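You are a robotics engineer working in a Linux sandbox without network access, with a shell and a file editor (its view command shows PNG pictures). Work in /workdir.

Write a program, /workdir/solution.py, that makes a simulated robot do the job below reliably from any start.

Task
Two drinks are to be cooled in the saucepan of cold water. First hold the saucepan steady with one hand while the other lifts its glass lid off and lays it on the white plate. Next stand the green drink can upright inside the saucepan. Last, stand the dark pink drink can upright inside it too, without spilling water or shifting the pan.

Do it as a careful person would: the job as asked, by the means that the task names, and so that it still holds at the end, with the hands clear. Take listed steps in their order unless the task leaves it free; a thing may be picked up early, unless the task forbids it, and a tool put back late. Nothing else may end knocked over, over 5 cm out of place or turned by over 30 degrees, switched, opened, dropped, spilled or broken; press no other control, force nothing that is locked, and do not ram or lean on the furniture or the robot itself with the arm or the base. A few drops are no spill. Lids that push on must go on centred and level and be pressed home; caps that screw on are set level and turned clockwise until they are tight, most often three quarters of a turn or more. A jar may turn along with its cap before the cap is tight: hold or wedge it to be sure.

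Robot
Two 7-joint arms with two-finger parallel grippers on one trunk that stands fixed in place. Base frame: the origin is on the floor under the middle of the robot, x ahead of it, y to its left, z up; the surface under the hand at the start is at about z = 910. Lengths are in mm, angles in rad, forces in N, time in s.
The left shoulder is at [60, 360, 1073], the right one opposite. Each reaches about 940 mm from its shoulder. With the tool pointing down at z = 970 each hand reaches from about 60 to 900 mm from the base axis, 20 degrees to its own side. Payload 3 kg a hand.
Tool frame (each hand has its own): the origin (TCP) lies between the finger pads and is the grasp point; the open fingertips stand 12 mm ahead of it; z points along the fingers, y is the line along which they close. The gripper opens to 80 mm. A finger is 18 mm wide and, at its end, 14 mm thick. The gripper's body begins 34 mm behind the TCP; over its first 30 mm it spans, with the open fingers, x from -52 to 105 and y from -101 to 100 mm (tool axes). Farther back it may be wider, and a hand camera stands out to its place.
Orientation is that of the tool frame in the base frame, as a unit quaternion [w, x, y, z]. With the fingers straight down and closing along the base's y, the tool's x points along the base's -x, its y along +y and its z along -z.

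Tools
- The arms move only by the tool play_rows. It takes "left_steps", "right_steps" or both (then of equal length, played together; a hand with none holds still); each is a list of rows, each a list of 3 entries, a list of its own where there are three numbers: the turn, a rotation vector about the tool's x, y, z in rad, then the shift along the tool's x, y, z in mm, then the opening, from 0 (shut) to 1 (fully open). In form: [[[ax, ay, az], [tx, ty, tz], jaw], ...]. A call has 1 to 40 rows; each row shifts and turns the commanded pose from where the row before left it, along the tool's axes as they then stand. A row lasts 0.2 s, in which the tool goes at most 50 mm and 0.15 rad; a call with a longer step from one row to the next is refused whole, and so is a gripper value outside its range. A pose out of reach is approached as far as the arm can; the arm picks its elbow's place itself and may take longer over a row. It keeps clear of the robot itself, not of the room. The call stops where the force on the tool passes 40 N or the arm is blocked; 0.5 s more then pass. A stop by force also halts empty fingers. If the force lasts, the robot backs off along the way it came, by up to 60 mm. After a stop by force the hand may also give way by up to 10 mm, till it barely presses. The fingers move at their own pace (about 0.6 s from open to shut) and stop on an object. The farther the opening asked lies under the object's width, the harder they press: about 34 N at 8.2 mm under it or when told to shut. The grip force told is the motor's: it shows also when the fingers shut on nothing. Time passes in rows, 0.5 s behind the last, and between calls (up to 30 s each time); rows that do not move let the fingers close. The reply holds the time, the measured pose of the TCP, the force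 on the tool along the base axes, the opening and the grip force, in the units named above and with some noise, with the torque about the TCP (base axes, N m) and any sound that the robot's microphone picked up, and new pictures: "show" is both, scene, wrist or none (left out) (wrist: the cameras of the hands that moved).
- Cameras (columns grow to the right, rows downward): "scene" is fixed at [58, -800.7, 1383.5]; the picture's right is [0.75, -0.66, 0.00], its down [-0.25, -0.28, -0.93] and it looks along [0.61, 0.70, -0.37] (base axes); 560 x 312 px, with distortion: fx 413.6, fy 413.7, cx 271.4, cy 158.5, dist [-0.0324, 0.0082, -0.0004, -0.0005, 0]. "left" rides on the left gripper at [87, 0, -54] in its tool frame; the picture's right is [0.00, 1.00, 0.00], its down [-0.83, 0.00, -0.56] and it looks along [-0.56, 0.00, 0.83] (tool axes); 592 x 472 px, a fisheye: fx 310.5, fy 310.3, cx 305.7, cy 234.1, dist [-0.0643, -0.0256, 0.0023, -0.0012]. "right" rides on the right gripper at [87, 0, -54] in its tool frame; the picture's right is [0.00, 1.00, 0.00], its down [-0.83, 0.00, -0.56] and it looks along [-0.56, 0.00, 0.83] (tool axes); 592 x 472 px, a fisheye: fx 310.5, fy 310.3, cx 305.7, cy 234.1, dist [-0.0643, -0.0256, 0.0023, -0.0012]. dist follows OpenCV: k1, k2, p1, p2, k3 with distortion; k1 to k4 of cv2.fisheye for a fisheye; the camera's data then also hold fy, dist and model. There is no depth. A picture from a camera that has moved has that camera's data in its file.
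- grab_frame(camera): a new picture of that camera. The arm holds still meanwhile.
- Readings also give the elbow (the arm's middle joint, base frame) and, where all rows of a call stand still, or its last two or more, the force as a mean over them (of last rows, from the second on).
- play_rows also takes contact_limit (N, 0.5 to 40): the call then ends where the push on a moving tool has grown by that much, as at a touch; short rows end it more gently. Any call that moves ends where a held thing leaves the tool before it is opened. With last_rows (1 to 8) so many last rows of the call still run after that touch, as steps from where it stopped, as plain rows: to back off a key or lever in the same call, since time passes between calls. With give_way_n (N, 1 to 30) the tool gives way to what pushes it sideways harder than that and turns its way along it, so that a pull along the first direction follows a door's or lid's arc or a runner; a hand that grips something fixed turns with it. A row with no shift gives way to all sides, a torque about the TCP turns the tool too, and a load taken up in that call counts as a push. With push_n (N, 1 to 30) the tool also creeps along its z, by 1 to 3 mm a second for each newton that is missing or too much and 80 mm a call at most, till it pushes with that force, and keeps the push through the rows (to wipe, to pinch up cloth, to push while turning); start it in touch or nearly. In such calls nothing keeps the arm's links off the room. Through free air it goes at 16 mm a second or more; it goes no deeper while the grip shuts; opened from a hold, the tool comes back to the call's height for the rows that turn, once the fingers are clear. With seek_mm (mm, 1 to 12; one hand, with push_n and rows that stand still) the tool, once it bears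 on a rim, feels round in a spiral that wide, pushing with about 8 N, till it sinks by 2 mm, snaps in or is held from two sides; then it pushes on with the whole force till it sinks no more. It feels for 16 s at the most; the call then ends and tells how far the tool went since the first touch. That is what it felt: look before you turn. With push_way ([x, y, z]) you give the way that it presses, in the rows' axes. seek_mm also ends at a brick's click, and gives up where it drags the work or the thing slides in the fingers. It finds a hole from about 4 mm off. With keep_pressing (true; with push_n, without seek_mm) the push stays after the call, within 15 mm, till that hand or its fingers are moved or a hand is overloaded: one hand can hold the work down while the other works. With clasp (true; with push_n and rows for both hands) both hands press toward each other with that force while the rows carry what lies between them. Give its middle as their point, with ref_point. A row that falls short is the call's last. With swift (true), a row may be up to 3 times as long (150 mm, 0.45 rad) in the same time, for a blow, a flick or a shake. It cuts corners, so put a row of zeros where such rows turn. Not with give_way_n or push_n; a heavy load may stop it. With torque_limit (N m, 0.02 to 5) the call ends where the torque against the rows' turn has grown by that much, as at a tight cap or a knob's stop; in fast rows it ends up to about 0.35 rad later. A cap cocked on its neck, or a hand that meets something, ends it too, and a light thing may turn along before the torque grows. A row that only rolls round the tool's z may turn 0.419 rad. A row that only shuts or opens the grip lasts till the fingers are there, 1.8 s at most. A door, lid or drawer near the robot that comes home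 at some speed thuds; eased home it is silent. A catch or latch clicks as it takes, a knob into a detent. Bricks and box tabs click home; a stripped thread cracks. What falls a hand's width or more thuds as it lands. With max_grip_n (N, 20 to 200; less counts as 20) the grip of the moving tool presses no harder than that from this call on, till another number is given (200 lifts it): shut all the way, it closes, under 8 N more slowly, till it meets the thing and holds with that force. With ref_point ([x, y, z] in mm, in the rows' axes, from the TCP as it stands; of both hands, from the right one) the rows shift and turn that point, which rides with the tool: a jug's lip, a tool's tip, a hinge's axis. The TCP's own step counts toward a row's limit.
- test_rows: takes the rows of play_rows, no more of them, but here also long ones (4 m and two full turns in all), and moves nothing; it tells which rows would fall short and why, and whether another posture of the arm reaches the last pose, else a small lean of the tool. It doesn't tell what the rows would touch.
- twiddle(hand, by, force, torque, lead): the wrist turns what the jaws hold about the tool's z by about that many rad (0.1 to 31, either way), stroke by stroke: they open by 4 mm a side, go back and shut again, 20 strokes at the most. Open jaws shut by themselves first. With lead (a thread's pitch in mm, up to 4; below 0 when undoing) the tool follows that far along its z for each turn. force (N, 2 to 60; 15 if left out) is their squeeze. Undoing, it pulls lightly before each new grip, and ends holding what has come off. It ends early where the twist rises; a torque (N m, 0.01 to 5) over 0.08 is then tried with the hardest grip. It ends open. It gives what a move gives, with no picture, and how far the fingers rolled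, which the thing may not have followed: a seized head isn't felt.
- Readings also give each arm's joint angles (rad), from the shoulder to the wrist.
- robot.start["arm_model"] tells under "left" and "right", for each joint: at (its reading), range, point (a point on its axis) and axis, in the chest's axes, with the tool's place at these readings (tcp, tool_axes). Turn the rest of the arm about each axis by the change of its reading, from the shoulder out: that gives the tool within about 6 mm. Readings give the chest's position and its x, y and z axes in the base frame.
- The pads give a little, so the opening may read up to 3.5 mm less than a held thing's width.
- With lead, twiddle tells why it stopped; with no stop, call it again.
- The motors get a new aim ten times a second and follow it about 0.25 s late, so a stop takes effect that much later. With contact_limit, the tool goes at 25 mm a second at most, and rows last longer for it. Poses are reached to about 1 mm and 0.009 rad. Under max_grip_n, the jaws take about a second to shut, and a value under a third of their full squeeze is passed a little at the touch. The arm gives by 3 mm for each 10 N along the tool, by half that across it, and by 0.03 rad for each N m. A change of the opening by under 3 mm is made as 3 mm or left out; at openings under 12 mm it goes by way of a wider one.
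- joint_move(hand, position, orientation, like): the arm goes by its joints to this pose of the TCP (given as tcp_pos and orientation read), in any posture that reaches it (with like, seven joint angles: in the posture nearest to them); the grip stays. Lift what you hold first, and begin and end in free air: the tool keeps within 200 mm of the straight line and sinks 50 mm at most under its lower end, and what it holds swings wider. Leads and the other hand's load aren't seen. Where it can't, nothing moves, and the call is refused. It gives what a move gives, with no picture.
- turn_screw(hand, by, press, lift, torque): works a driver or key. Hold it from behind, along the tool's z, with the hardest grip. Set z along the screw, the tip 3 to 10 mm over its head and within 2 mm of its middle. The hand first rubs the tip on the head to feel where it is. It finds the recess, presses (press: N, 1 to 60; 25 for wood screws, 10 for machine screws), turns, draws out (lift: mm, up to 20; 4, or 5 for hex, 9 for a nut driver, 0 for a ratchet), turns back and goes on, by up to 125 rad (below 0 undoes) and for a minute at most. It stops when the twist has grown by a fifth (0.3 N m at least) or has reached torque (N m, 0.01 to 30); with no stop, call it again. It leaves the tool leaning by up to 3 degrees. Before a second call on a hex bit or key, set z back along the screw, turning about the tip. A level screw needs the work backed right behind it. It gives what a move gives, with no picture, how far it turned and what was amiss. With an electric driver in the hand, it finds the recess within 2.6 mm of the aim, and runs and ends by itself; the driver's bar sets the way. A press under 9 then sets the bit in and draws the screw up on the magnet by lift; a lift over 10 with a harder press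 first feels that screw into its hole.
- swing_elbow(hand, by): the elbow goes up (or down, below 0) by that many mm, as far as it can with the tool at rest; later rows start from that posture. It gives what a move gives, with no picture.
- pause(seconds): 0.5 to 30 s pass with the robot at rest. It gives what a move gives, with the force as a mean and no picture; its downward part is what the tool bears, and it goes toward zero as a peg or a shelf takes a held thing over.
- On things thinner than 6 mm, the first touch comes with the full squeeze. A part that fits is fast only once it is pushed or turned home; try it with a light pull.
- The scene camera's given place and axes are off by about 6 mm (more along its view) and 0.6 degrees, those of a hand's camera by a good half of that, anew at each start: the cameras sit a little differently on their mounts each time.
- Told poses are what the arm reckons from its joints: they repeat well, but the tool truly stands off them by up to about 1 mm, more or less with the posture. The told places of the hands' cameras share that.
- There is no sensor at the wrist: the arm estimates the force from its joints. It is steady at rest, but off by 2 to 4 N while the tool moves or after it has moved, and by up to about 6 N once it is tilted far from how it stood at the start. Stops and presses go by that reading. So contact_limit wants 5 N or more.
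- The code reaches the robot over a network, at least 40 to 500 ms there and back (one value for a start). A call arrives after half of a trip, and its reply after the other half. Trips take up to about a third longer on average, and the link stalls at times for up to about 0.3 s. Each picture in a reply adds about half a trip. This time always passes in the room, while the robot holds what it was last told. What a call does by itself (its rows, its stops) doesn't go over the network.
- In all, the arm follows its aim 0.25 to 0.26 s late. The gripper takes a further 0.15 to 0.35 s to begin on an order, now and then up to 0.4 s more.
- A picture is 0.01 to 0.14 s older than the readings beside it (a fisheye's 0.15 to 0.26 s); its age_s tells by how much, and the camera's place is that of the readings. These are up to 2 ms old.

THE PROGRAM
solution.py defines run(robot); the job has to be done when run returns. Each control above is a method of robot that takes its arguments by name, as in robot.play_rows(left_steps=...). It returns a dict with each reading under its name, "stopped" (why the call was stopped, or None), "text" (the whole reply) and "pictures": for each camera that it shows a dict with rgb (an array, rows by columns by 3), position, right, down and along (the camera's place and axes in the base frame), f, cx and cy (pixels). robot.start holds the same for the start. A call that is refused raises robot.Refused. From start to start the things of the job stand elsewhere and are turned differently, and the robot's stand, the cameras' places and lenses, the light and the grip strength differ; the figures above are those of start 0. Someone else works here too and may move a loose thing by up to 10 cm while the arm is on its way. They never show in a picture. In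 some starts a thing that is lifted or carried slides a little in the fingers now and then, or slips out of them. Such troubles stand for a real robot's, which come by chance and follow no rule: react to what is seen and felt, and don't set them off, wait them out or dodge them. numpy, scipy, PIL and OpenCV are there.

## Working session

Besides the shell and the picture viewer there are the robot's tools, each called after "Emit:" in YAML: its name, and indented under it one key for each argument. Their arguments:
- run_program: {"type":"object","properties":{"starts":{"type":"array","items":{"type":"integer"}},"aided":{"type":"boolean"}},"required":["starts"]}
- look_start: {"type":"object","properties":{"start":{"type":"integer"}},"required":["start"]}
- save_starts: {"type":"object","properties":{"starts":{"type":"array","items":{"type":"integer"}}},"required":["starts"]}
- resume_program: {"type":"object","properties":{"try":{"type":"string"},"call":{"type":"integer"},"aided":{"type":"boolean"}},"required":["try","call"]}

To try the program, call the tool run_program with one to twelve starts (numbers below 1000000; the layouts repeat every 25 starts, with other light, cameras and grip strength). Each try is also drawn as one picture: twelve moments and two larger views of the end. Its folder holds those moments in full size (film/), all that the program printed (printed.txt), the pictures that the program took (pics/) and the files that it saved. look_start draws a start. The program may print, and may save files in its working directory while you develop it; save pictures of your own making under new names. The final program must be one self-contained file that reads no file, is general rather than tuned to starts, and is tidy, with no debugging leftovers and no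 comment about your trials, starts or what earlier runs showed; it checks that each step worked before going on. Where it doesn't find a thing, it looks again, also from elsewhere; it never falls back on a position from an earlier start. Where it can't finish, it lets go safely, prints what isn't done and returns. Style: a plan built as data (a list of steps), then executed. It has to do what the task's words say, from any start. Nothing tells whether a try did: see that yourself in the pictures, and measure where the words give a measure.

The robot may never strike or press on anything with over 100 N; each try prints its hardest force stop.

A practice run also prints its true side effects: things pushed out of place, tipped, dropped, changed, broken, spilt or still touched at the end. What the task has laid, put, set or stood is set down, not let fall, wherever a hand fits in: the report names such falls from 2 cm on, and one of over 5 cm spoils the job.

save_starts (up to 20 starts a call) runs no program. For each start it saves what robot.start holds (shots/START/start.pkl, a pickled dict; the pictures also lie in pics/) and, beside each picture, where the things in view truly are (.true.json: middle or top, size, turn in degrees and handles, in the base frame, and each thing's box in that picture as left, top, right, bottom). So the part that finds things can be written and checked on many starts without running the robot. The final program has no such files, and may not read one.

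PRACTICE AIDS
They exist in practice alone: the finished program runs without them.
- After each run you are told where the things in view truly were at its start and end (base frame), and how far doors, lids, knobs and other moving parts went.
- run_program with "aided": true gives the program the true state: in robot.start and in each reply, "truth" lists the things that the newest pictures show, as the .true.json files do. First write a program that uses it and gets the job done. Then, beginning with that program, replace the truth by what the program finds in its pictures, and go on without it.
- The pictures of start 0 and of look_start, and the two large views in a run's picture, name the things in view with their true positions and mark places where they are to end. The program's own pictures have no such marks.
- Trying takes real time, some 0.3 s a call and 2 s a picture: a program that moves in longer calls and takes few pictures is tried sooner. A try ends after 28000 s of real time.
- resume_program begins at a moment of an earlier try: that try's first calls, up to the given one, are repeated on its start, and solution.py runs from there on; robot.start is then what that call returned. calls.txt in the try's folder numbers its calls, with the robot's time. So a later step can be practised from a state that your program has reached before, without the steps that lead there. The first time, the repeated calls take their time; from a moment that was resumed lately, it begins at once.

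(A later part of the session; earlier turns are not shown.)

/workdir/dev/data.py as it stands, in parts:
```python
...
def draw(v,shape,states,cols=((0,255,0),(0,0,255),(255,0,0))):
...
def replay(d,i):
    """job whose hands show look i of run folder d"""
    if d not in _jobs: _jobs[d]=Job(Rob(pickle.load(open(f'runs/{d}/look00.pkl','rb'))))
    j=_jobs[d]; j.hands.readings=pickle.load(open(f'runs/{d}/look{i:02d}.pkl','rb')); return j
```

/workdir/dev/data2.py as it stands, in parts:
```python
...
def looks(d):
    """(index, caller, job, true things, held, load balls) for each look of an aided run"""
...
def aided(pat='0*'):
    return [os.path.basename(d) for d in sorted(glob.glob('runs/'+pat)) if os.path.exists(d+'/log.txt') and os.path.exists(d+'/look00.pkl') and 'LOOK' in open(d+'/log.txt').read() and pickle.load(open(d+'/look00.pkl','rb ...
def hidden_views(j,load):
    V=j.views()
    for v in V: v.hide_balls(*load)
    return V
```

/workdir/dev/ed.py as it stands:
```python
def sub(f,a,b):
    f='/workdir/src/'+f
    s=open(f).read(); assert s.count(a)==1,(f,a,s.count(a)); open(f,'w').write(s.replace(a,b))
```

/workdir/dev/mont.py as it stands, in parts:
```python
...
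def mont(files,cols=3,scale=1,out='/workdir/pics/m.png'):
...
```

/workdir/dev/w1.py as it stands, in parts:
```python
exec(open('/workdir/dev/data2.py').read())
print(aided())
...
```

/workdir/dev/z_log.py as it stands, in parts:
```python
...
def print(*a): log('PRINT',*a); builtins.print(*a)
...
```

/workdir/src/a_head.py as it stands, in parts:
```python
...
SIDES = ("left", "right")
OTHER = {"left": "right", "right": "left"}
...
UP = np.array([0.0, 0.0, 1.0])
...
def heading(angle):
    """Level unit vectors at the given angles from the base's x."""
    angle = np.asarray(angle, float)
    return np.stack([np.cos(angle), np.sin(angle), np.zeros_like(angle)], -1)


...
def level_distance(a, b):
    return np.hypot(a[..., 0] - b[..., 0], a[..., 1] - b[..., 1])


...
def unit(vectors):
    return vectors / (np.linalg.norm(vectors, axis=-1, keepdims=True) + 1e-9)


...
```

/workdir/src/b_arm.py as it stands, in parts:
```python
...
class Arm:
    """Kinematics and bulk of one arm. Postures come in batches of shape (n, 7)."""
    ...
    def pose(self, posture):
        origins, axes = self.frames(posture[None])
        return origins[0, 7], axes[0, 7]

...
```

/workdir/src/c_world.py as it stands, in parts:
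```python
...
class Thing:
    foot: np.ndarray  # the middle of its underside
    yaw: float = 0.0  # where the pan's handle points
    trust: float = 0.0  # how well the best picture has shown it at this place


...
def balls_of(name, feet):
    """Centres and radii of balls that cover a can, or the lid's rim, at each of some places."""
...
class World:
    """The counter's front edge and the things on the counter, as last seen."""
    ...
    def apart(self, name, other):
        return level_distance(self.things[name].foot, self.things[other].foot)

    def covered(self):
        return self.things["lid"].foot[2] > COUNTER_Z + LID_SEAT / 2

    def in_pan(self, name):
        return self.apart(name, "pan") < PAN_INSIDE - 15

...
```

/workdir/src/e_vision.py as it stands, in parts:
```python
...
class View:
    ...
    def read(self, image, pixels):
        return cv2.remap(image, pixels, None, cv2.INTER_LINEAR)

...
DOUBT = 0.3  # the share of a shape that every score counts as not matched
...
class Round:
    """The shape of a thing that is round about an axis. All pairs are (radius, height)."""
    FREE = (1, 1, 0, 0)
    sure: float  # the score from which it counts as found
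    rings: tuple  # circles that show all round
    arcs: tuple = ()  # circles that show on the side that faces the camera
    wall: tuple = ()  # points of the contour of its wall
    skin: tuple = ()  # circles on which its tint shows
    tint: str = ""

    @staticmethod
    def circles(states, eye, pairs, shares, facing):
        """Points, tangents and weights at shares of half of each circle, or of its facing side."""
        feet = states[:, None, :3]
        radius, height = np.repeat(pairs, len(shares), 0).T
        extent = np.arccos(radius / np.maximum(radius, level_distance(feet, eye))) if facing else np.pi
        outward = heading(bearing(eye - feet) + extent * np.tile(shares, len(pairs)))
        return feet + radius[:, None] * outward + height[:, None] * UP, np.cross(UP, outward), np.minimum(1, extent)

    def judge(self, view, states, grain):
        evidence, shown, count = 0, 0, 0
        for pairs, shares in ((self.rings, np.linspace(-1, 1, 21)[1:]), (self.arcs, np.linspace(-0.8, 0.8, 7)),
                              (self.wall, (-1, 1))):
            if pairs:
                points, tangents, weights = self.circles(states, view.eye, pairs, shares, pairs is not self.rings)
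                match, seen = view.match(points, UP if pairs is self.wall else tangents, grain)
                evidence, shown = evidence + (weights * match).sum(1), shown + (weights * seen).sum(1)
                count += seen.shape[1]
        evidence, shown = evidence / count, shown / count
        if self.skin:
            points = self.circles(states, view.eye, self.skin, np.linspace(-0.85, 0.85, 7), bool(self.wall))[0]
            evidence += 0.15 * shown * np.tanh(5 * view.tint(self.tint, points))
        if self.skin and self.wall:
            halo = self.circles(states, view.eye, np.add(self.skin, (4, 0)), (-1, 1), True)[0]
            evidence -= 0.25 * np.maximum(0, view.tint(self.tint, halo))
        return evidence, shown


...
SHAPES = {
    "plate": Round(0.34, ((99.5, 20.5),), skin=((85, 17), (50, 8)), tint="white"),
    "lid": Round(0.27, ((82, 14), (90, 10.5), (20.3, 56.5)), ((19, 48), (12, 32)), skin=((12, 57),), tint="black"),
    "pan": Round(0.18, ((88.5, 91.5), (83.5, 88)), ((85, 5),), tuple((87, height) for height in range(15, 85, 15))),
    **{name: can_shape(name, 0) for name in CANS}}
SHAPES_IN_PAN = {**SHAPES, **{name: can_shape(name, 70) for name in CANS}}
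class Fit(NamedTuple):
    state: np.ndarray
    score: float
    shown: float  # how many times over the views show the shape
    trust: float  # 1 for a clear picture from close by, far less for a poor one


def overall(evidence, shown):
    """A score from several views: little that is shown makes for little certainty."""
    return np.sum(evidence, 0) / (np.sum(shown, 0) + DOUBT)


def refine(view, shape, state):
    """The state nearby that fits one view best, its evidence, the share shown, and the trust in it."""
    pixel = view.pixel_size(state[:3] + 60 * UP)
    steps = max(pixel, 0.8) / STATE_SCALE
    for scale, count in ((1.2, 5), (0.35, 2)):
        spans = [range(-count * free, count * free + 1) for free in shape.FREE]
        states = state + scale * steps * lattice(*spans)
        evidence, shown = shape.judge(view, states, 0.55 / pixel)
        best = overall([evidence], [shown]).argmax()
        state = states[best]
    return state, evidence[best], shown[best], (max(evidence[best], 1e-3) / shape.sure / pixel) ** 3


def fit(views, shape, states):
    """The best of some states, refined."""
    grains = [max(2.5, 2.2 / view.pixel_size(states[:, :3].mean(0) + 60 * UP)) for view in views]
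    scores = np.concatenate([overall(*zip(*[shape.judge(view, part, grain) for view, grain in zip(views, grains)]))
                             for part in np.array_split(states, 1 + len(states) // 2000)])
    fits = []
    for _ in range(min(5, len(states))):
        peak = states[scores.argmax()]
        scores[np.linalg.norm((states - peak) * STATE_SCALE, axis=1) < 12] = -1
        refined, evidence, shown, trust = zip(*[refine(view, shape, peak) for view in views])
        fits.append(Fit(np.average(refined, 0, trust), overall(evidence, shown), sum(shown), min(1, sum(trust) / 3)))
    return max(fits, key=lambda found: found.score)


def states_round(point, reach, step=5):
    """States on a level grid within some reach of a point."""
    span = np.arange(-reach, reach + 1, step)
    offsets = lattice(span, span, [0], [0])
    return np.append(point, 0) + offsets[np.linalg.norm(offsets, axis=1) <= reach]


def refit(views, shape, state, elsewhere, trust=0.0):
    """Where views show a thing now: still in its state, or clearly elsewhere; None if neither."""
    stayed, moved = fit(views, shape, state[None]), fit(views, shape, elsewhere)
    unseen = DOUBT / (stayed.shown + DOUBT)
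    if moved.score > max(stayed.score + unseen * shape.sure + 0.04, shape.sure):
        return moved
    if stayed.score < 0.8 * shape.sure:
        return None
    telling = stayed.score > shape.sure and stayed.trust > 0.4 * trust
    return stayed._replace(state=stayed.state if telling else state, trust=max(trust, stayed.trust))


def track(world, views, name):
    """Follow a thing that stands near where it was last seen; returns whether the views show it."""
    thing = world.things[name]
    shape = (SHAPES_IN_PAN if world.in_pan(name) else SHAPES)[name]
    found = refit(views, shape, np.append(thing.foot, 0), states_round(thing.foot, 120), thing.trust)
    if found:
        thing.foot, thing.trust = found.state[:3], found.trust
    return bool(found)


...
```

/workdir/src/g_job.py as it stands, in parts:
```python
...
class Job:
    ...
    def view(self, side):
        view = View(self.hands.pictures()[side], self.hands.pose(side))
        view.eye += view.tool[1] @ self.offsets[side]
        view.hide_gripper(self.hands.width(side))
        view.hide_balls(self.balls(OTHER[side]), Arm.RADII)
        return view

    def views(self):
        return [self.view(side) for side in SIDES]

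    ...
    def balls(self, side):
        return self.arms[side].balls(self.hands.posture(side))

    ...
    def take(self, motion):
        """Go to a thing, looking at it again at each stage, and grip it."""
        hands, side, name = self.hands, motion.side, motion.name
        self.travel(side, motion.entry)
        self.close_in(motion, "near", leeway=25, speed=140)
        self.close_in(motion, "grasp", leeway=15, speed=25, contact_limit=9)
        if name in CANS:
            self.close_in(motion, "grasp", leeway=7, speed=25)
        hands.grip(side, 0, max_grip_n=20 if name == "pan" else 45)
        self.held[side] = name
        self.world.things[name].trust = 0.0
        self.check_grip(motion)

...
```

View /workdir/pics/m.png

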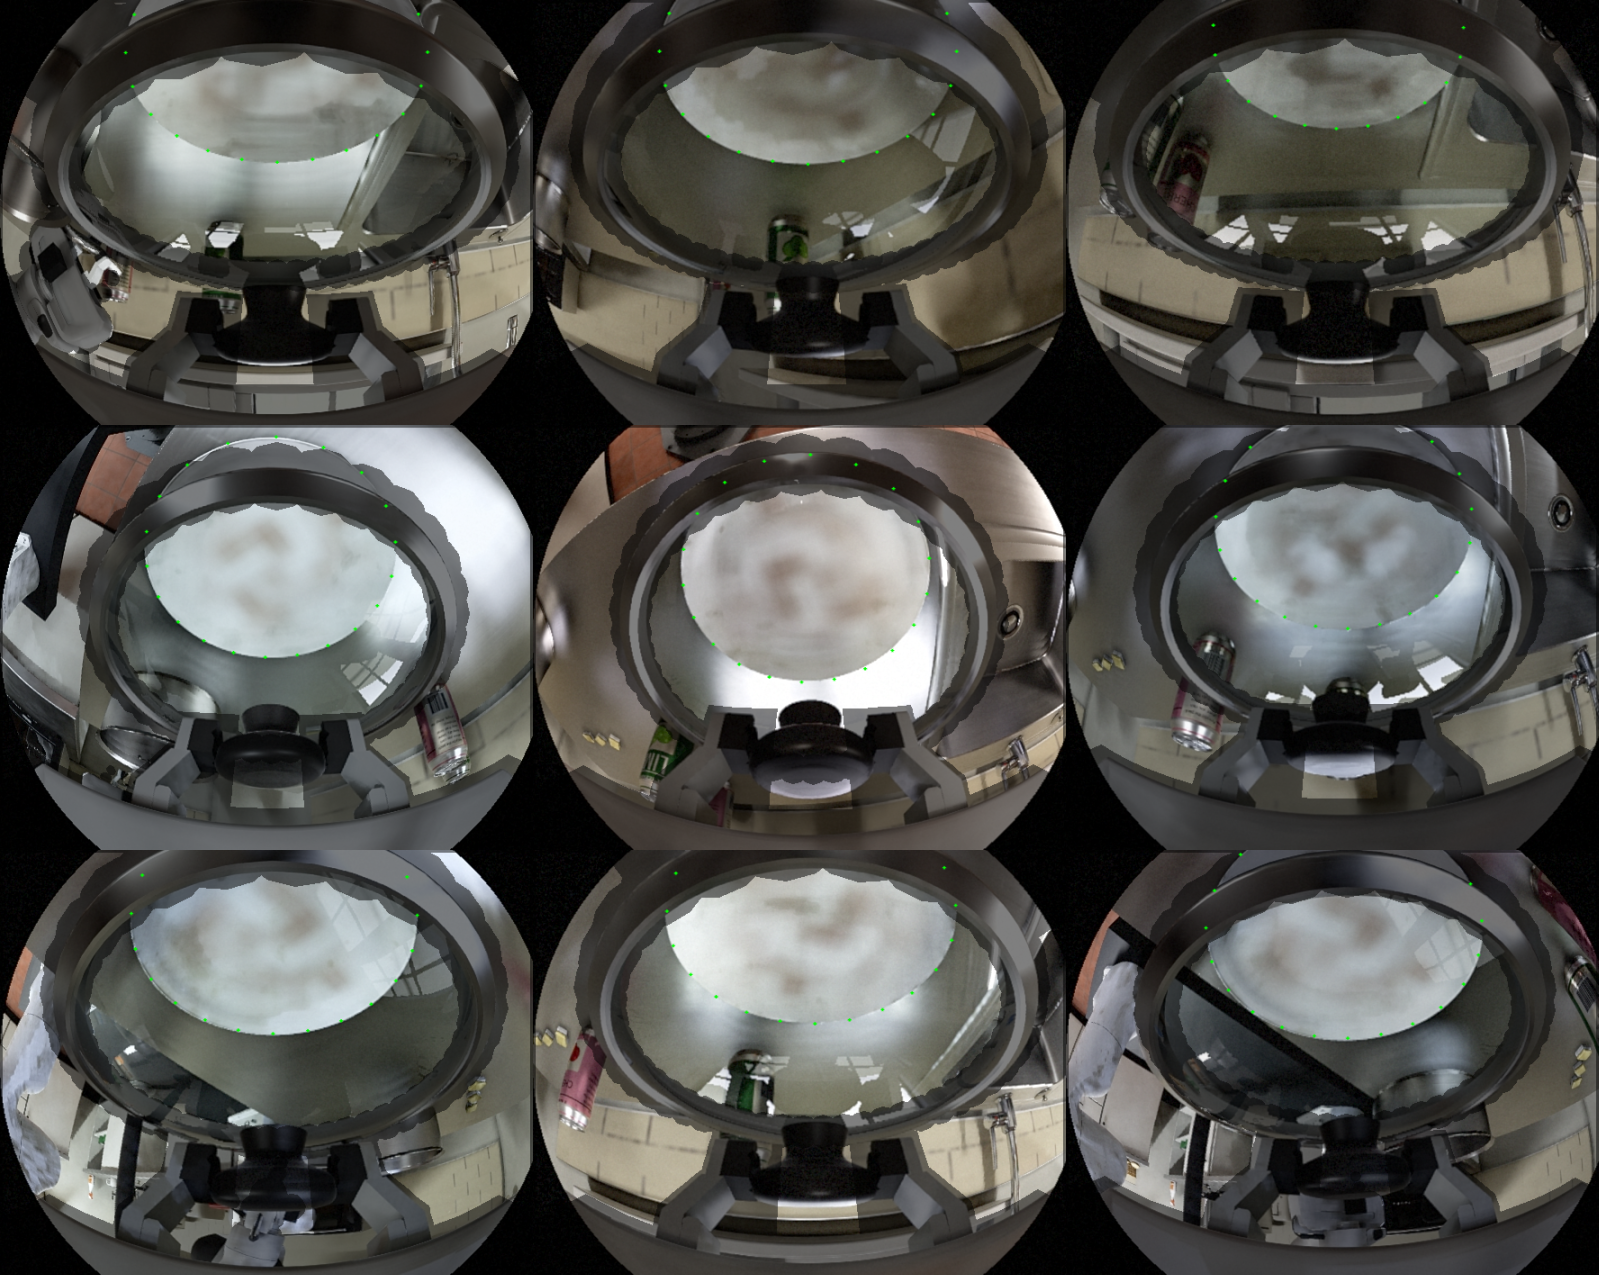

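```bash
cd /workdir && cat > dev/w2.py <<'EOF'
exec(open('/workdir/dev/data2.py').read())
for d in aided('008*')+aided('01[01]*'):
    m=d; nxt=False
    for i,who,j,T,held,load in looks(d):
        if (who=='line_up' and 'lid' in held.values()) or nxt:
            V=hidden_views(j,load)
            if not nxt: k=SIDES.index([h for h in held if held[h]=='lid'][0])
            f=T['plate'].foot; S=states_round(f,120); S=S[level_distance(S,f)>25]
            for vs in (V,[V[k]]):
                a=fit(vs,SHAPES['plate'],np.append(f,0)[None]); b=fit(vs,SHAPES['plate'],S)
                m+=f' | {a.score:.2f} sh{a.shown:.1f} e{level_distance(a.state,f):.0f} / {b.score:.2f} d{level_distance(b.state,f):3.0f}'
            if nxt: break
            nxt=True; m+=' ||'
    print(m)
EOF
OMP_NUM_THREADS=1 python3 dev/w2.py
```

```text
008_start12 | 0.47 sh1.3 e0 / 0.26 d 98 | 0.40 sh0.6 e1 / 0.25 d 98 || | 0.26 sh2.0 e1 / 0.20 d 98 | 0.27 sh1.0 e1 / 0.23 d 94
008_start14
008_start16 | 0.35 sh0.6 e2 / 0.19 d 73 | 0.35 sh0.6 e2 / 0.19 d 73 || | 0.30 sh1.4 e7 / 0.23 d 33 | 0.25 sh1.0 e11 / 0.23 d 15
008_start20 | 0.40 sh0.7 e0 / 0.22 d 66 | 0.40 sh0.7 e0 / 0.22 d 66 || | 0.17 sh2.0 e2 / 0.24 d109 | 0.20 sh1.0 e2 / 0.20 d 77
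008_start6 | 0.52 sh1.1 e2 / 0.38 d 19 | 0.38 sh0.6 e1 / 0.19 d 66 || | 0.26 sh1.5 e1 / 0.21 d 19 | 0.21 sh1.0 e2 / 0.22 d 81
008_start7 | 0.54 sh1.4 e2 / 0.35 d 18 | 0.47 sh0.7 e3 / 0.21 d122 || | 0.43 sh2.0 e2 / 0.31 d 20 | 0.29 sh1.0 e3 / 0.21 d 66
010_start12 | 0.39 sh1.0 e0 / 0.27 d100 | 0.32 sh0.5 e1 / 0.22 d 86 || | 0.21 sh2.0 e1 / 0.24 d127 | 0.24 sh1.0 e1 / 0.22 d129
010_start14 | 0.35 sh0.2 e4 / 0.14 d 21 | 0.35 sh0.2 e4 / 0.14 d 21 || | 0.30 sh1.0 e6 / 0.25 d 69 | 0.30 sh1.0 e6 / 0.25 d 69
010_start15 | 0.43 sh0.5 e2 / 0.14 d 30 | 0.43 sh0.5 e2 / 0.14 d 30 || | 0.20 sh1.0 e2 / 0.19 d 88 | 0.20 sh1.0 e2 / 0.19 d 88
010_start16 | 0.37 sh1.0 e1 / 0.17 d112 | 0.28 sh0.6 e1 / 0.16 d 20 || | 0.19 sh1.6 e4 / 0.16 d116 | 0.12 sh1.0 e6 / 0.13 d 14
010_start24 | 0.38 sh0.8 e0 / 0.21 d 22 | 0.31 sh0.5 e0 / 0.13 d 28 || | 0.14 sh2.0 e4 / 0.10 d 83 | 0.12 sh1.0 e2 / 0.17 d 95
010_start31 | 0.38 sh0.5 e0 / 0.22 d 61 | 0.24 sh0.2 e1 / 0.22 d 61 || | 0.21 sh1.4 e1 / 0.19 d108 | 0.18 sh1.0 e1 / 0.21 d 80
010_start4 | 0.48 sh0.7 e0 / 0.17 d 28 | 0.48 sh0.7 e0 / 0.17 d 28 || | 0.52 sh1.6 e2 / 0.35 d 23 | 0.50 sh1.0 e2 / 0.27 d 21
010_start8 | 0.40 sh0.5 e0 / 0.17 d 38 | 0.40 sh0.5 e0 / 0.17 d 38 || | 0.16 sh1.0 e2 / 0.23 d 87 | 0.16 sh1.0 e2 / 0.23 d 87
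011_start10 | 0.52 sh0.9 e2 / 0.28 d 35 | 0.49 sh0.7 e2 / 0.23 d 35 || | 0.19 sh1.8 e4 / 0.19 d 94 | 0.21 sh1.0 e4 / 0.19 d 75
011_start11 | 0.40 sh0.6 e2 / 0.23 d119 | 0.40 sh0.6 e2 / 0.23 d119 || | 0.32 sh1.6 e4 / 0.32 d 27 | 0.24 sh1.0 e4 / 0.28 d 27
011_start17 | 0.35 sh0.6 e3 / 0.21 d 96 | 0.35 sh0.6 e3 / 0.21 d 96 || | 0.36 sh1.0 e2 / 0.21 d 48 | 0.36 sh1.0 e2 / 0.21 d 48
011_start18 | 0.48 sh1.2 e1 / 0.24 d122 | 0.39 sh0.6 e1 / 0.19 d 87 || | 0.24 sh2.0 e4 / 0.23 d 73 | 0.16 sh1.0 e6 / 0.19 d104
011_start19 | 0.48 sh0.6 e2 / 0.20 d 25 | 0.48 sh0.6 e2 / 0.18 d 25 || | 0.36 sh1.6 e3 / 0.19 d 86 | 0.35 sh1.0 e4 / 0.19 d 23
011_start21 | 0.42 sh0.6 e1 / 0.19 d 64 | 0.42 sh0.6 e1 / 0.19 d 64 || | 0.22 sh2.0 e2 / 0.23 d 87 | 0.27 sh1.0 e2 / 0.19 d102
011_start25 | 0.46 sh1.3 e1 / 0.35 d 19 | 0.33 sh0.6 e2 / 0.21 d 60 || | 0.25 sh1.4 e4 / 0.27 d117 | 0.18 sh1.0 e3 / 0.22 d120
011_start26 | 0.44 sh0.7 e2 / 0.21 d112 | 0.44 sh0.7 e2 / 0.21 d112 || | 0.32 sh2.0 e3 / 0.24 d106 | 0.31 sh1.0 e4 / 0.22 d116
011_start3 | 0.47 sh0.7 e3 / 0.23 d 30 | 0.46 sh0.6 e3 / 0.23 d 37 || | 0.38 sh1.4 e4 / 0.27 d 24 | 0.39 sh1.0 e4 / 0.27 d 24
011_start30 | 0.47 sh0.7 e2 / 0.24 d 27 | 0.42 sh0.5 e2 / 0.17 d 92 || | 0.53 sh1.8 e5 / 0.35 d 29 | 0.47 sh1.0 e5 / 0.27 d 29
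011_start38 | 0.55 sh1.5 e1 / 0.29 d 26 | 0.41 sh0.5 e0 / 0.21 d104 || | 0.42 sh2.0 e2 / 0.28 d 80 | 0.37 sh1.0 e2 / 0.22 d 83
011_start9 | 0.44 sh0.6 e1 / 0.15 d111 | 0.44 sh0.6 e1 / 0.15 d111 || | 0.26 sh1.4 e2 / 0.19 d115 | 0.23 sh1.0 e2 / 0.17 d115
```

```bash
cd /workdir && cp -r src src_bak_012 && cat > /tmp/e1.py <<'EOF'
import sys; sys.path.insert(0,'/workdir/dev')
from ed import sub
sub('c_world.py',"    trust: float = 0.0  # how well the best picture has shown it at this place\n","    blur: float = np.inf  # of the best look at it in this place\n")
sub('e_vision.py',"    trust: float  # 1 for a clear picture from close by, far less for a poor one\n","    blur: float  # about the mm that a pixel spans on the counter there; more for faint edges\n")
sub('e_vision.py','''its evidence, the share shown, and the trust in it."""''','''its evidence, the share shown, and its blur."""''')
sub('e_vision.py',"""    return state, evidence[best], shown[best], (max(evidence[best], 1e-3) / shape.sure / pixel) ** 3
""","""    steepness = max(unit(view.eye - state[:3])[2], 0.05)
    return state, evidence[best], shown[best], pixel / steepness * shape.sure / max(evidence[best], 1e-3)
""")
sub('e_vision.py',"""        refined, evidence, shown, trust = zip(*[refine(view, shape, peak) for view in views])
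        fits.append(Fit(np.average(refined, 0, trust), overall(evidence, shown), sum(shown), min(1, sum(trust) / 3)))
""","""        refined, evidence, shown, blurs = zip(*[refine(view, shape, peak) for view in views])
        fits.append(Fit(np.average(refined, 0, np.power(blurs, -3)), overall(evidence, shown), sum(shown),
                        max(min(blurs), 0.8)))
""")
s=open('/workdir/src/e_vision.py').read()
a=s.index('def refit('); b=s.index('def track(')
s=s[:a]+'''def refit(views, shape, state, elsewhere, blur=np.inf):
    """Where views show a thing now: still in its state, or clearly elsewhere; None if neither.

    A state that a sharper look has given is kept unless the thing has plainly left it.
    """
    found, best = fit(views, shape, state[None]), fit(views, shape, elsewhere)
    unseen = DOUBT / (found.shown + DOUBT)
    if best.score > max(found.score + unseen * shape.sure + 0.04, shape.sure):
        found = best
    elif found.score < np.clip(best.score - 0.02, 0.6 * shape.sure, 0.8 * shape.sure):
        return None
    left = level_distance(found.state, state) > 10 * found.blur
    if found.score > shape.sure and (left or found.blur < 1.35 * blur):
        return found if left else found._replace(blur=min(blur, found.blur))
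    return found._replace(state=state, blur=blur)


'''+s[b:]
s=s.replace('thing.trust','thing.blur').replace('found.trust','found.blur')
s=s.replace('''    tint: str = ""
''','''    tint: str = ""
    dots: int = 20  # points to a ring
''').replace('np.linspace(-1, 1, 21)[1:]), (self.arcs, np.linspace(-0.8, 0.8, 7)),\n                              (self.wall, (-1, 1))):','np.linspace(-1, 1, self.dots, endpoint=False)),\n                              (self.arcs, np.linspace(-0.8, 0.8, 7)), (self.wall, (-1, 1))):').replace('tint="white"),','tint="white", dots=48),')
open('/workdir/src/e_vision.py','w').write(s)
sub('g_job.py','self.world.things[name].trust = 0.0','self.world.things[name].blur = np.inf')
EOF
python3 /tmp/e1.py && cat > dev/w3.py <<'EOF'
exec(open('/workdir/dev/data2.py').read())
part=int(sys.argv[1]); out=[]; rng=np.random.default_rng(part)
for d in (aided('008*')+aided('01[01]*'))[part::2]:
    for i,who,j,T,held,load in looks(d):
        if len(T)<5: continue
        V=hidden_views(j,load); w=World(); w.things=T
        for n in T:
            if n in held.values() or (n=='pan' and w.covered()): continue
            shape=(SHAPES_IN_PAN if w.in_pan(n) else SHAPES)[n]; f=T[n].foot
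            rec=dict(d=d,i=i,who=who,n=n,f=f,sure=shape.sure,held=held,under=n=='plate' and w.apart('lid','plate')<30 and 'lid' not in held.values(),inpan=w.in_pan(n))
            for key,p in (('same',f+rng.normal(0,1.5,3)*[1,1,0]),('off',f+rng.uniform(25,100)*heading(rng.uniform(0,7)))):
                rec[key]=(p,tuple(fit(V,shape,np.append(p,0)[None])),tuple(fit(V,shape,states_round(p,120))))
            out.append(rec)
pickle.dump(out,open(f'dev/w3_{part}.pkl','wb'))
EOF
(OMP_NUM_THREADS=1 python3 dev/w3.py 0 & OMP_NUM_THREADS=1 python3 dev/w3.py 1; wait) 2>&1 | tail; ls -la dev/w3_*
```

```text
-rw-r--r-- 1 agent agent 971626 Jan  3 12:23 dev/w3_0.pkl
-rw-r--r-- 1 agent agent 832808 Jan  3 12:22 dev/w3_1.pkl
```

```bash
cd /workdir && cat > dev/w4.py <<'EOF'
exec(open('/workdir/dev/lib.py').read())
from collections import Counter as C
R=sum([pickle.load(open(f'dev/w3_{p}.pkl','rb')) for p in (0,1)],[])
def decide(r,key,blur=2.0):
    global fit
    p,a,b=r[key]; it=iter([Fit(*a),Fit(*b)]); fit=lambda *x:next(it)
    class S: sure=r['sure']
    o=refit(None,S,np.append(p,0),None,blur)
    if o is None: return 'none',0
    e=level_distance(o.state,r['f']); return ('ok' if e<12 else 'WRONG'),e
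for key in ('same','off'):
    c={}
    for r in R:
        k=(r['n'].split()[-1]+'_under'*r['under']+'_in'*int(r['inpan'] and 'can' in r['n'])+'@lineup'*(r['who']=='line_up' and r['n']==('plate' if 'lid' in r['held'].values() else 'pan')))
        o,e=decide(r,key); c.setdefault(k,C())[o]+=1
        p,a,b=r[key]
        if o=='WRONG' and (key=='same' or '@' in k): print(key,r['d'],r['i'],r['who'],k,'e%.0f'%e,'stay %.2f sh%.1f b%.1f'%a[1:],'best %.2f sh%.1f b%.1f'%b[1:], 'e%.0f'%level_distance(b[0],r['f']))
    for k in sorted(c): print('  ',key,k,dict(c[k]))
EOF
python3 dev/w4.py
```

```text
Traceback (most recent call last):
  File "/workdir/dev/w4.py", line 14, in <module>
    k=(r['n'].split()[-1]+'_under'*r['under']+'_in'*int(r['inpan'] and 'can' in r['n'])+'@lineup'*(r['who']=='line_up' and r['n']==('plate' if 'lid' in r['held'].values() else 'pan')))
                          ~~~~~~~~^~~~~~~~~~~
TypeError: can't multiply sequence by non-int of type 'numpy.bool'
```

```bash
cd /workdir && sed -i "s/'_under'\*r\['under'\]/'_under'*int(r['under'])/" dev/w4.py && python3 dev/w4.py
```

```text
same 011_start10 10 find can e14 stay 0.37 sh1.1 b2.5 best 0.37 sh1.1 b2.4 e15
same 008_start14 4 aim can e13 stay 0.35 sh2.0 b2.2 best 0.35 sh2.0 b2.2 e13
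   same can {'ok': 763, 'none': 95, 'WRONG': 2}
   same can_in {'ok': 243, 'none': 3}
   same lid {'ok': 470, 'none': 83}
   same pan {'ok': 273}
   same pan@lineup {'ok': 50}
   same plate {'ok': 186, 'none': 44}
   same plate@lineup {'ok': 25}
   same plate_under {'ok': 183, 'none': 140}
   off can {'ok': 642, 'none': 180, 'WRONG': 38}
   off can_in {'ok': 220, 'none': 23, 'WRONG': 3}
   off lid {'ok': 417, 'none': 111, 'WRONG': 25}
   off pan {'ok': 267, 'none': 6}
   off pan@lineup {'ok': 50}
   off plate {'ok': 122, 'none': 91, 'WRONG': 17}
   off plate@lineup {'ok': 25}
   off plate_under {'none': 271, 'ok': 46, 'WRONG': 6}
```

```bash
cd /workdir && cat >> dev/w4.py <<'EOF'
print()
W=[r for r in R if decide(r,'off')[0]=='WRONG']
W.sort(key=lambda r:r['same'][1][3])
for r in W[:22]:
    p,a,b=r['off']; t=r['same'][1]
    print(r['d'],r['i'],r['who'],r['n'],'off%.0f'%level_distance(p,r['f']),'true %.2f sh%.1f b%.1f'%t[1:],'stay %.2f sh%.1f b%.1f'%a[1:],'best %.2f sh%.1f b%.1f'%b[1:], 'e%.0f'%level_distance(b[0],r['f']))
print([ (r['d'],r['i'],r['n']) for r in R if decide(r,'off')[0]=='none' and r['same'][1][3]<1.0 and not r['under']])
print(sorted((round(r['same'][1][1],2)) for r in R if r['who']=='line_up' and r['n']=='plate' and 'lid' in r['held'].values()))
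EOF
python3 dev/w4.py | sed -n '19,$p' | sed 's/np.float64//g'
```

```text
008_start12 21 aim lid off25 true 0.21 sh0.6 b0.8 stay 0.18 sh0.7 b0.8 best 0.30 sh0.7 b0.8 e75
008_start14 24 aim green can off93 true 0.37 sh1.0 b1.2 stay 0.27 sh1.0 b2.7 best 0.37 sh1.0 b1.2 e2
011_start9 15 line_up pink can off26 true 0.39 sh2.0 b1.4 stay 0.36 sh1.9 b1.9 best 0.39 sh2.0 b1.5 e2
010_start16 18 aim green can off26 true 0.38 sh1.0 b1.5 stay 0.34 sh1.0 b1.6 best 0.38 sh1.0 b1.5 e3
011_start11 16 find plate off35 true 0.37 sh2.0 b1.6 stay 0.28 sh2.0 b2.3 best 0.37 sh2.0 b1.6 e0
008_start7 18 find pink can off30 true 0.36 sh2.0 b1.6 stay 0.29 sh2.0 b2.0 best 0.36 sh2.0 b1.7 e3
011_start17 22 line_up lid off28 true 0.32 sh1.0 b1.7 stay 0.23 sh1.0 b2.2 best 0.32 sh1.0 b1.7 e1
010_start16 29 find plate off31 true 0.37 sh1.2 b1.8 stay 0.30 sh1.1 b2.8 best 0.38 sh1.2 b1.8 e8
010_start8 10 aim lid off29 true 0.34 sh1.1 b1.9 stay 0.27 sh1.1 b2.2 best 0.35 sh1.1 b1.9 e3
008_start16 36 aim lid off41 true 0.33 sh1.0 b2.0 stay 0.24 sh1.0 b2.9 best 0.33 sh1.0 b2.0 e3
011_start18 17 aim green can off43 true 0.27 sh1.0 b2.1 stay 0.10 sh1.0 b6.0 best 0.30 sh1.0 b1.8 e28
011_start30 23 line_up plate off57 true 0.38 sh1.1 b2.1 stay 0.22 sh0.9 b6.1 best 0.39 sh1.1 b2.1 e14
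011_start38 24 aim lid off27 true 0.37 sh1.0 b2.2 stay 0.27 sh1.0 b2.8 best 0.37 sh1.0 b2.2 e6
011_start3 11 aim lid off36 true 0.35 sh1.0 b2.2 stay 0.26 sh1.0 b3.1 best 0.35 sh1.0 b2.2 e5
008_start14 4 aim pink can off87 true 0.35 sh2.0 b2.2 stay 0.17 sh2.0 b6.1 best 0.35 sh2.0 b2.2 e14
011_start17 23 find plate off33 true 0.34 sh2.0 b2.3 stay 0.29 sh2.0 b3.5 best 0.34 sh2.0 b2.3 e4
011_start18 8 line_up green can off63 true 0.44 sh1.1 b2.3 stay 0.36 sh0.9 b8.1 best 0.44 sh1.1 b2.4 e1
011_start10 10 find pink can off77 true 0.37 sh1.1 b2.5 stay 0.19 sh1.0 b5.7 best 0.37 sh1.1 b2.5 e14
011_start21 12 aim pink can off28 true 0.18 sh1.9 b2.6 stay 0.26 sh1.6 b3.7 best 0.26 sh1.6 b3.7 e30
008_start16 10 aim pink can off27 true 0.35 sh0.8 b2.6 stay 0.27 sh0.9 b3.3 best 0.36 sh0.8 b2.9 e13
011_start30 11 aim plate off44 true 0.36 sh1.0 b2.6 stay 0.28 sh1.0 b3.6 best 0.36 sh1.0 b2.7 e7
008_start16 43 aim lid off31 true 0.33 sh1.0 b2.8 stay 0.30 sh1.0 b3.3 best 0.34 sh1.1 b2.8 e5
[('008_start12', 7, 'lid'), ('008_start12', 13, 'lid'), ('008_start16', 28, 'lid'), ('008_start16', 37, 'green can'), ('008_start6', 7, 'lid'), ('010_start12', 4, 'pink can'), ('010_start12', 5, 'lid'), ('010_start12', 5, 'pink can'), ('010_start12', 8, 'pink can'), ('010_start15', 11, 'green can'), ('010_start15', 17, 'pink can'), ('010_start15', 18, 'pink can'), ('010_start15', 19, 'pink can'), ('011_start19', 19, 'pink can'), ('008_start7', 7, 'lid'), ('008_start7', 21, 'pink can'), ('010_start8', 19, 'pink can'), ('011_start30', 20, 'pink can'), ('011_start30', 25, 'pink can')]
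[(0.36), (0.36), (0.37), (0.38), (0.38), (0.39), (0.4), (0.4), (0.41), (0.41), (0.42), (0.44), (0.44), (0.44), (0.46), (0.46), (0.48), (0.48), (0.48), (0.49), (0.49), (0.51), (0.52), (0.53), (0.55)]
```

```bash
cd /workdir && grep -n MOVED runs/012_*/log.txt | cut -c1-170; cat > dev/w5.py <<'EOF'
exec(open('/workdir/dev/data2.py').read())
j=replay('012_start107020',3); p=np.array([346,664,910.])
print(refit(j.views(),SHAPES['plate'],np.append(p,0),states_round(p,120),1.5), fit(j.views(),SHAPES['plate'],states_round(p,120)))
j=replay('012_start107020',8); p=np.array([306,712,910.]); V=hidden_views(j,balls_of('lid',j.hands.pose('left')[0]-46*UP))
print(refit(V,SHAPES['plate'],np.append(p,0),states_round(p,120),1.5), fit(V,SHAPES['plate'],states_round(p,120)),fit(V,SHAPES['plate'],np.append(p,0)[None]))
mont([draw(v,SHAPES['plate'],[[346,664,910,0]]) for v in V],2,1)
EOF
rm pics/m.png; python3 dev/w5.py; sed -n 1,60p runs/012_start52005/log.txt | cut -c1-260 | grep -vE "^SEEK|^LOOK"
```

```text
runs/012_start107020/log.txt:16:LOOK 3 aim  LID(632,215) PLA(306,712)MOVED GRE(635,511) PIN(877,507) PAN(632,215,-18d)
runs/012_start107020/log.txt:46:LOOK 10 aim  LID(307,712) PLA(351,664)MOVED GRE(637,510) PIN(880,500) PAN(635,214,-22d)
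runs/012_start63007/log.txt:82:LOOK 22 line_up  LID(577,195)MOVED pla(575,233) GRE(441,-181) pin(957,-251) PAN(462,-213,-25d)
runs/012_start63007/log.txt:91:LOOK 24 find  LID(576,232)MOVED PLA(575,233) GRE(441,-181) PIN(482,-242) PAN(459,-213,-24d)
Fit(state=array([346., 664., 910.,   0.]), score=np.float64(0.4358530873671556), shown=np.float64(1.0), blur=1.5) Fit(state=array([307.08, 714.82, 910.  ,   0.  ]), score=np.float64(0.4358530873671556), shown=np.float64(1.0), blur=np.float64(9.028452574586249))
None Fit(state=array([348.4 , 665.64, 910.  ,   0.  ]), score=np.float64(0.2759430550127679), shown=np.float64(0.8643595377604166), blur=np.float64(0.9203073485686185)) Fit(state=array([300.64, 717.08, 910.  ,   0.  ]), score=np.float64(0.1063546045626841), shown=np.float64(0.75152587890625), blur=np.float64(2.2986600252994305))
  2.2 draw_in l [368.7, 192.1, 1309.9] F [0.8, -0.9, -0.2] w 80.0 0.1    
  3.7 draw_in r [407.4, -319.2, 1309.6] F [-0.2, -0.5, 0.1] w 80.0 0.1    
FIND_COUNTER (True, np.float64(368.3685918903702), np.float64(-0.02936969839810269))
PLAN_LID_MOVE left pan c2.0 lean30 sl0 cam-0.5 / right lid c0.4 lean8 sl0 cam-0.1
  17.3 travel r [428.4, -379.6, 1369.1] F [-0.6, -0.3, 0.7] w 80.0 0.1 dq 0.04   
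  19.0 travel r [481.5, -439.2, 1374.3] F [-1.1, 0.3, 0.8] w 80.0 0.0 dq 0.07   
  21.1 travel l [486.3, -19.5, 1216.0] F [-0.9, 0.8, 0.1] w 80.0 0.1 dq 0.15   
  23.4 travel l [335.6, -313.8, 1165.1] F [0.1, 0.4, 0.7] w 80.0 0.0 dq 0.04   
  26.6 close_in l [358.6, -318.3, 1053.5] F [0.8, -0.5, 1.0] w 80.0 0.0    
  32.0 close_in l [394.8, -321.5, 993.2] F [-0.6, 1.0, 0.3] w 80.0 0.0    
  33.9 grip l [395.2, -321.0, 993.1] F [-0.2, 1.9, 0.0] w 24.1 20.3    
  35.9 travel r [570.0, -320.3, 1164.9] F [0.3, -1.0, 0.8] w 80.0 0.1 dq 0.01   
  38.4 close_in r [575.7, -319.6, 1110.9] F [0.2, -0.7, 0.6] w 80.0 0.2    
  43.9 close_in r [586.0, -316.0, 1041.6] F [-0.7, -1.1, -0.1] w 80.0 0.1    
  46.2 grip r [585.8, -315.9, 1042.6] F [-1.2, -0.6, 2.3] w 40.9 20.2    
  49.2 carry r [586.3, -316.7, 1068.8] F [-0.8, -0.4, -3.6] w 40.9 20.9    
SLIDE_BETWEEN 0.0
  51.2 carry r [572.4, -320.3, 1074.1] F [-0.5, -0.5, -2.9] w 40.9 20.6    
  55.5 carry r [488.7, 119.9, 1074.1] F [0.2, -1.6, -2.7] w 40.9 20.8    
SLIDE_BETWEEN 0.0
  58.2 line_up r [488.2, 121.9, 1073.4] F [-0.4, -0.5, -2.1] w 40.9 20.3    
  63.3 lower r [488.0, 121.5, 981.4] F [-0.3, -1.0, -2.0] w 40.9 20.3    
  66.7 lower r [487.9, 122.3, 968.7] F [-0.8, -1.5, -1.8] w 40.9 20.7  STOP stopped in row 14 (right hand): the forc  
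  68.3 grip r [487.2, 121.5, 968.8] F [-0.3, -1.0, 0.2] w 79.9 0.1    
  72.0 release r [481.8, 113.3, 1165.1] F [0.0, -0.6, 0.2] w 79.9 0.0    
  74.3 travel r [509.3, 30.9, 1144.3] F [-1.2, -1.2, -0.9] w 79.9 0.1 dq 0.03   
REFUSED joint_move right it found no way there; nothing moved
  75.8 travel r [513.9, 10.4, 1148.7] F [0.7, -1.5, -0.7] w 79.9 0.1  STOP stopped in row 4 (left hand): the arm wa ['stops so far'] 
PRINT Trying to hold the pan and lay its lid on the plate: the right hand was held up: stopped in row 4 (left hand): the arm was blocked (arm near the other arm).
  77.1 grip r [513.7, 10.8, 1148.7] F [0.2, -1.2, -0.7] w 79.9 0.0   ['stops so far'] 
  79.5 grip l [394.9, -320.8, 993.1] F [-0.7, 0.4, -0.3] w 80.0 0.0   ['stops so far'] 
  81.8 release l [406.6, -321.7, 1073.7] F [-0.6, -0.2, -0.3] w 80.0 0.1   ['left hand out of reach, approached as far as the arm can', 'stops so far'] 
PLAN_CAN_MOVE left green can c1.4 lean41 sl0 cam-0.7
  97.1 travel r [506.2, -406.9, 1289.9] F [0.6, -0.7, 0.2] w 79.9 0.0 dq 0.01  ['stops so far'] 
  99.0 travel l [652.1, -95.8, 1237.2] F [1.1, 0.4, 0.1] w 80.0 0.0 dq 0.03  ['stops so far'] 
  100.5 travel l [619.4, -59.0, 1209.8] F [-1.5, -0.3, 1.2] w 80.0 0.0 dq 0.01  ['stops so far'] 
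  102.3 travel l [665.7, 99.0, 1194.3] F [-0.5, 0.4, 0.7] w 80.0 0.2 dq 0.13  ['stops so far'] 
  104.3 travel l [661.6, 238.2, 1165.1] F [-0.5, -0.7, 0.8] w 80.0 0.1 dq 0.01  ['stops so far'] 
  108.1 close_in l [691.2, 247.8, 1075.6] F [-1.9, -1.2, -0.9] w 80.0 0.0   ['stops so far'] 
  113.6 close_in l [735.2, 260.0, 1023.4] F [-0.2, 0.5, 0.7] w 80.0 0.1   ['stops so far'] 
  116.0 close_in l [735.3, 260.0, 1023.5] F [-0.5, 0.5, 1.0] w 80.0 0.2   ['stops so far'] 
  117.7 grip l [735.3, 260.1, 1023.5] F [-0.9, 0.9, 1.0] w 57.4 20.6   ['stops so far'] 
  120.7 carry l [735.5, 260.5, 1051.2] F [-0.6, 1.0, -2.7] w 57.4 20.9   ['stops so far'] 
SLIDE_BETWEEN 0.0
```

View /workdir/pics/m.png

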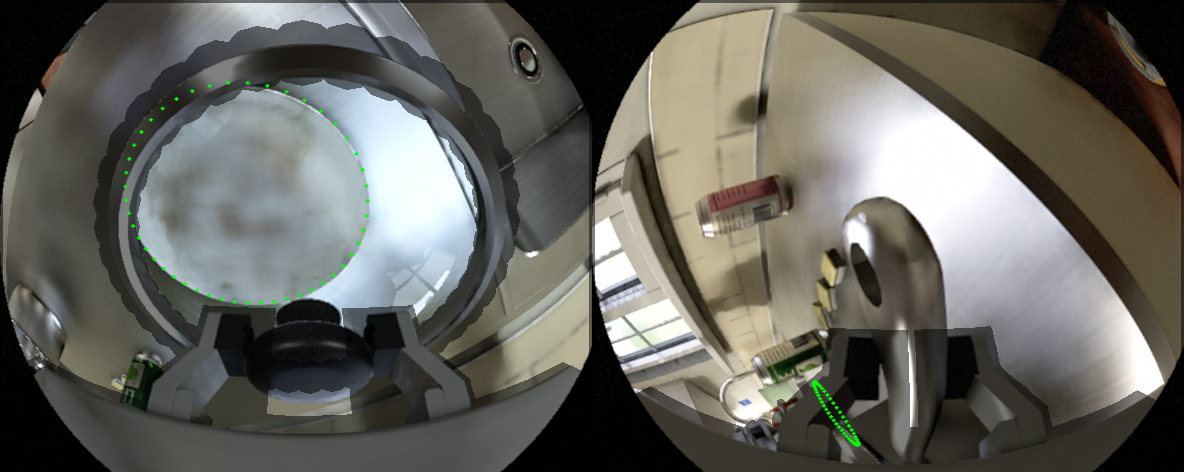

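```bash
cd /workdir && grep -n -A3 -B3 "joint_move" runs/012_start52005/calls.txt | sed -n 1,8p | cut -c1-250; sed -n 28,36p runs/012_start52005/calls.txt | cut -c1-420; ls runs/012_start52005/film; cat > dev/w6.py <<'EOF'
exec(open('/workdir/dev/data2.py').read())
out=[]
for d in sorted(glob.glob('runs/0*')):
    if d<'runs/008': continue
    arms=None
    for f in sorted(glob.glob(d+'/look*.pkl')):
        r=pickle.load(open(f,'rb'))
        if arms is None: arms={h:Arm(h,r) for h in SIDES}
        B={h:arms[h].balls(np.array(r[h+'_joint angles'])) for h in SIDES}
        for h in SIDES:
            D=np.linalg.norm(B[h][:8,None]-B[OTHER[h]][None],axis=-1)-Arm.RADII[:8,None]-Arm.RADII
            sh=(np.linalg.norm(B[OTHER[h]]-arms[h].shoulder,axis=1)-Arm.RADII).min()
            out.append((D.min(),np.unravel_index(D.argmin(),D.shape),sh,f,h))
out.sort(key=lambda o:o[0])
for o in out[:14]: print('%.0f'%o[0],[int(x) for x in o[1]],'%.0f'%o[2],*o[3:])
out.sort(key=lambda o:o[2])
for o in out[:30:3]: print('%.0f'%o[0],[int(x) for x in o[1]],'%.0f'%o[2],*o[3:])
EOF
python3 dev/w6.py
```

```text
1-1 2.2 s play_rows
2-2 3.7 s play_rows
3-3 4.5 s play_rows
4:4 17.3 s joint_move
5:5 19.0 s joint_move
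6:6 21.1 s joint_move
7:7 23.4 s joint_move
8-8 24.3 s play_rows
28 68.3 s play_rows
29 72.0 s play_rows
30 74.3 s joint_move
31 75.8 s play_rows
32 77.1 s play_rows
33 79.5 s play_rows
34 81.8 s play_rows
35 82.7 s play_rows
36 97.1 s joint_move
00_0s.png
01_23s.png
02_44s.png
03_56s.png
04_68s.png
05_80s.png
06_108s.png
07_121s.png
08_138s.png
09_154s.png
10_191s.png
11_210s.png
4 [4, 14] 154 runs/012_start52005/look09.pkl right
9 [7, 14] 433 runs/008_start14/look37.pkl left
13 [7, 15] 410 runs/008_start14/look07.pkl left
19 [7, 14] 470 runs/008_start14/look19.pkl left
34 [7, 18] 417 runs/008_start14/look31.pkl left
34 [3, 8] 361 runs/010_start14/look06.pkl left
35 [3, 8] 361 runs/010_start14/look07.pkl left
39 [7, 14] 413 runs/008_start14/look43.pkl left
47 [3, 14] 172 runs/011_start18/look08.pkl right
48 [7, 18] 451 runs/008_start14/look13.pkl left
51 [7, 14] 344 runs/008_start16/look12.pkl left
53 [7, 14] 321 runs/008_start16/look31.pkl left
53 [7, 14] 321 runs/008_start16/look32.pkl left
53 [7, 10] 338 runs/008_start14/look36.pkl right
63 [7, 14] 115 runs/012_start52005/look06.pkl right
115 [0, 10] 115 runs/012_start52005/look04.pkl right
4 [4, 14] 154 runs/012_start52005/look09.pkl right
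110 [7, 14] 172 runs/011_start18/look07.pkl right
47 [3, 14] 172 runs/011_start18/look08.pkl right
139 [7, 14] 207 runs/011_start18/look09.pkl right
254 [7, 14] 243 runs/012_start96016/look03.pkl right
112 [7, 14] 260 runs/010_start16/look09.pkl right
168 [7, 14] 261 runs/012_start96016/look04.pkl right
134 [7, 14] 262 runs/012_start96016/look07.pkl right
```

```bash
cd /workdir && cat > solution.py <<'EOF'
import pickle
def run(robot):
    pickle.dump(dict(robot.start),open('state.pkl','wb'))
    robot.grab_frame(camera='scene')
EOF
```

```text
(no output)
```

Emit:
resume_program:
  try: "012_start52005"
  call: 31

```text
start 52005: the program ran to its end; ended at 76 s after 1 calls; force stops 0; side effects: saucepan is still touched; picture: runs/013_start52005/film.png
truly, at the start (base frame, mm): saucepan middle [503.0, -316.0, 959.0], turned -180.0 degrees; saucepan lid middle [586.0, -315.0, 1025.0], turned -180.0 degrees; greasy plate middle [489.0, 122.0, 920.0], turned 101.0 degrees; drink can middle [737.0, 260.0, 977.0], turned 63.0 degrees; saucepan top [586.0, -315.0, 915.0], turned -180.0 degrees; drink can middle [892.0, -49.0, 977.0], turned 5.0 degrees; dishwasher tablet middle [730.0, -291.0, 917.0], turned 90.0 degrees; dishwasher tablet middle [730.0, -231.0, 917.0], turned 115.0 degrees; dishwasher tablet middle [730.0, -171.0, 917.0], turned 140.0 degrees
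truly, at the end (base frame, mm): saucepan middle [502.0, -318.0, 959.0], turned -178.0 degrees; saucepan lid middle [488.0, 121.0, 952.0], turned -149.0 degrees; greasy plate middle [489.0, 122.0, 920.0], turned 101.0 degrees; drink can middle [737.0, 260.0, 977.0], turned 63.0 degrees; drink can middle [892.0, -49.0, 977.0], turned 5.0 degrees; dishwasher tablet middle [730.0, -291.0, 917.0], turned 90.0 degrees; top kitchen sink unit drawer middle [616.0, -148.0, 786.0], slid to 0.0 (shut 0.0, open 475.0); dishwasher tablet middle [730.0, -231.0, 917.0], turned 115.0 degrees; dishwasher tablet middle [730.0, -171.0, 917.0], turned 140.0 degrees
truly, parts that move: top kitchen sink unit drawer slides from 0 (shut) to 475 (open) mm: 0 at the start, 0 to 0 on the way, 0 at the end; second kitchen sink unit drawer slides from 0 (shut) to 475 (open) mm: 0 at the start, 0 to 0 on the way, 0 at the end
```

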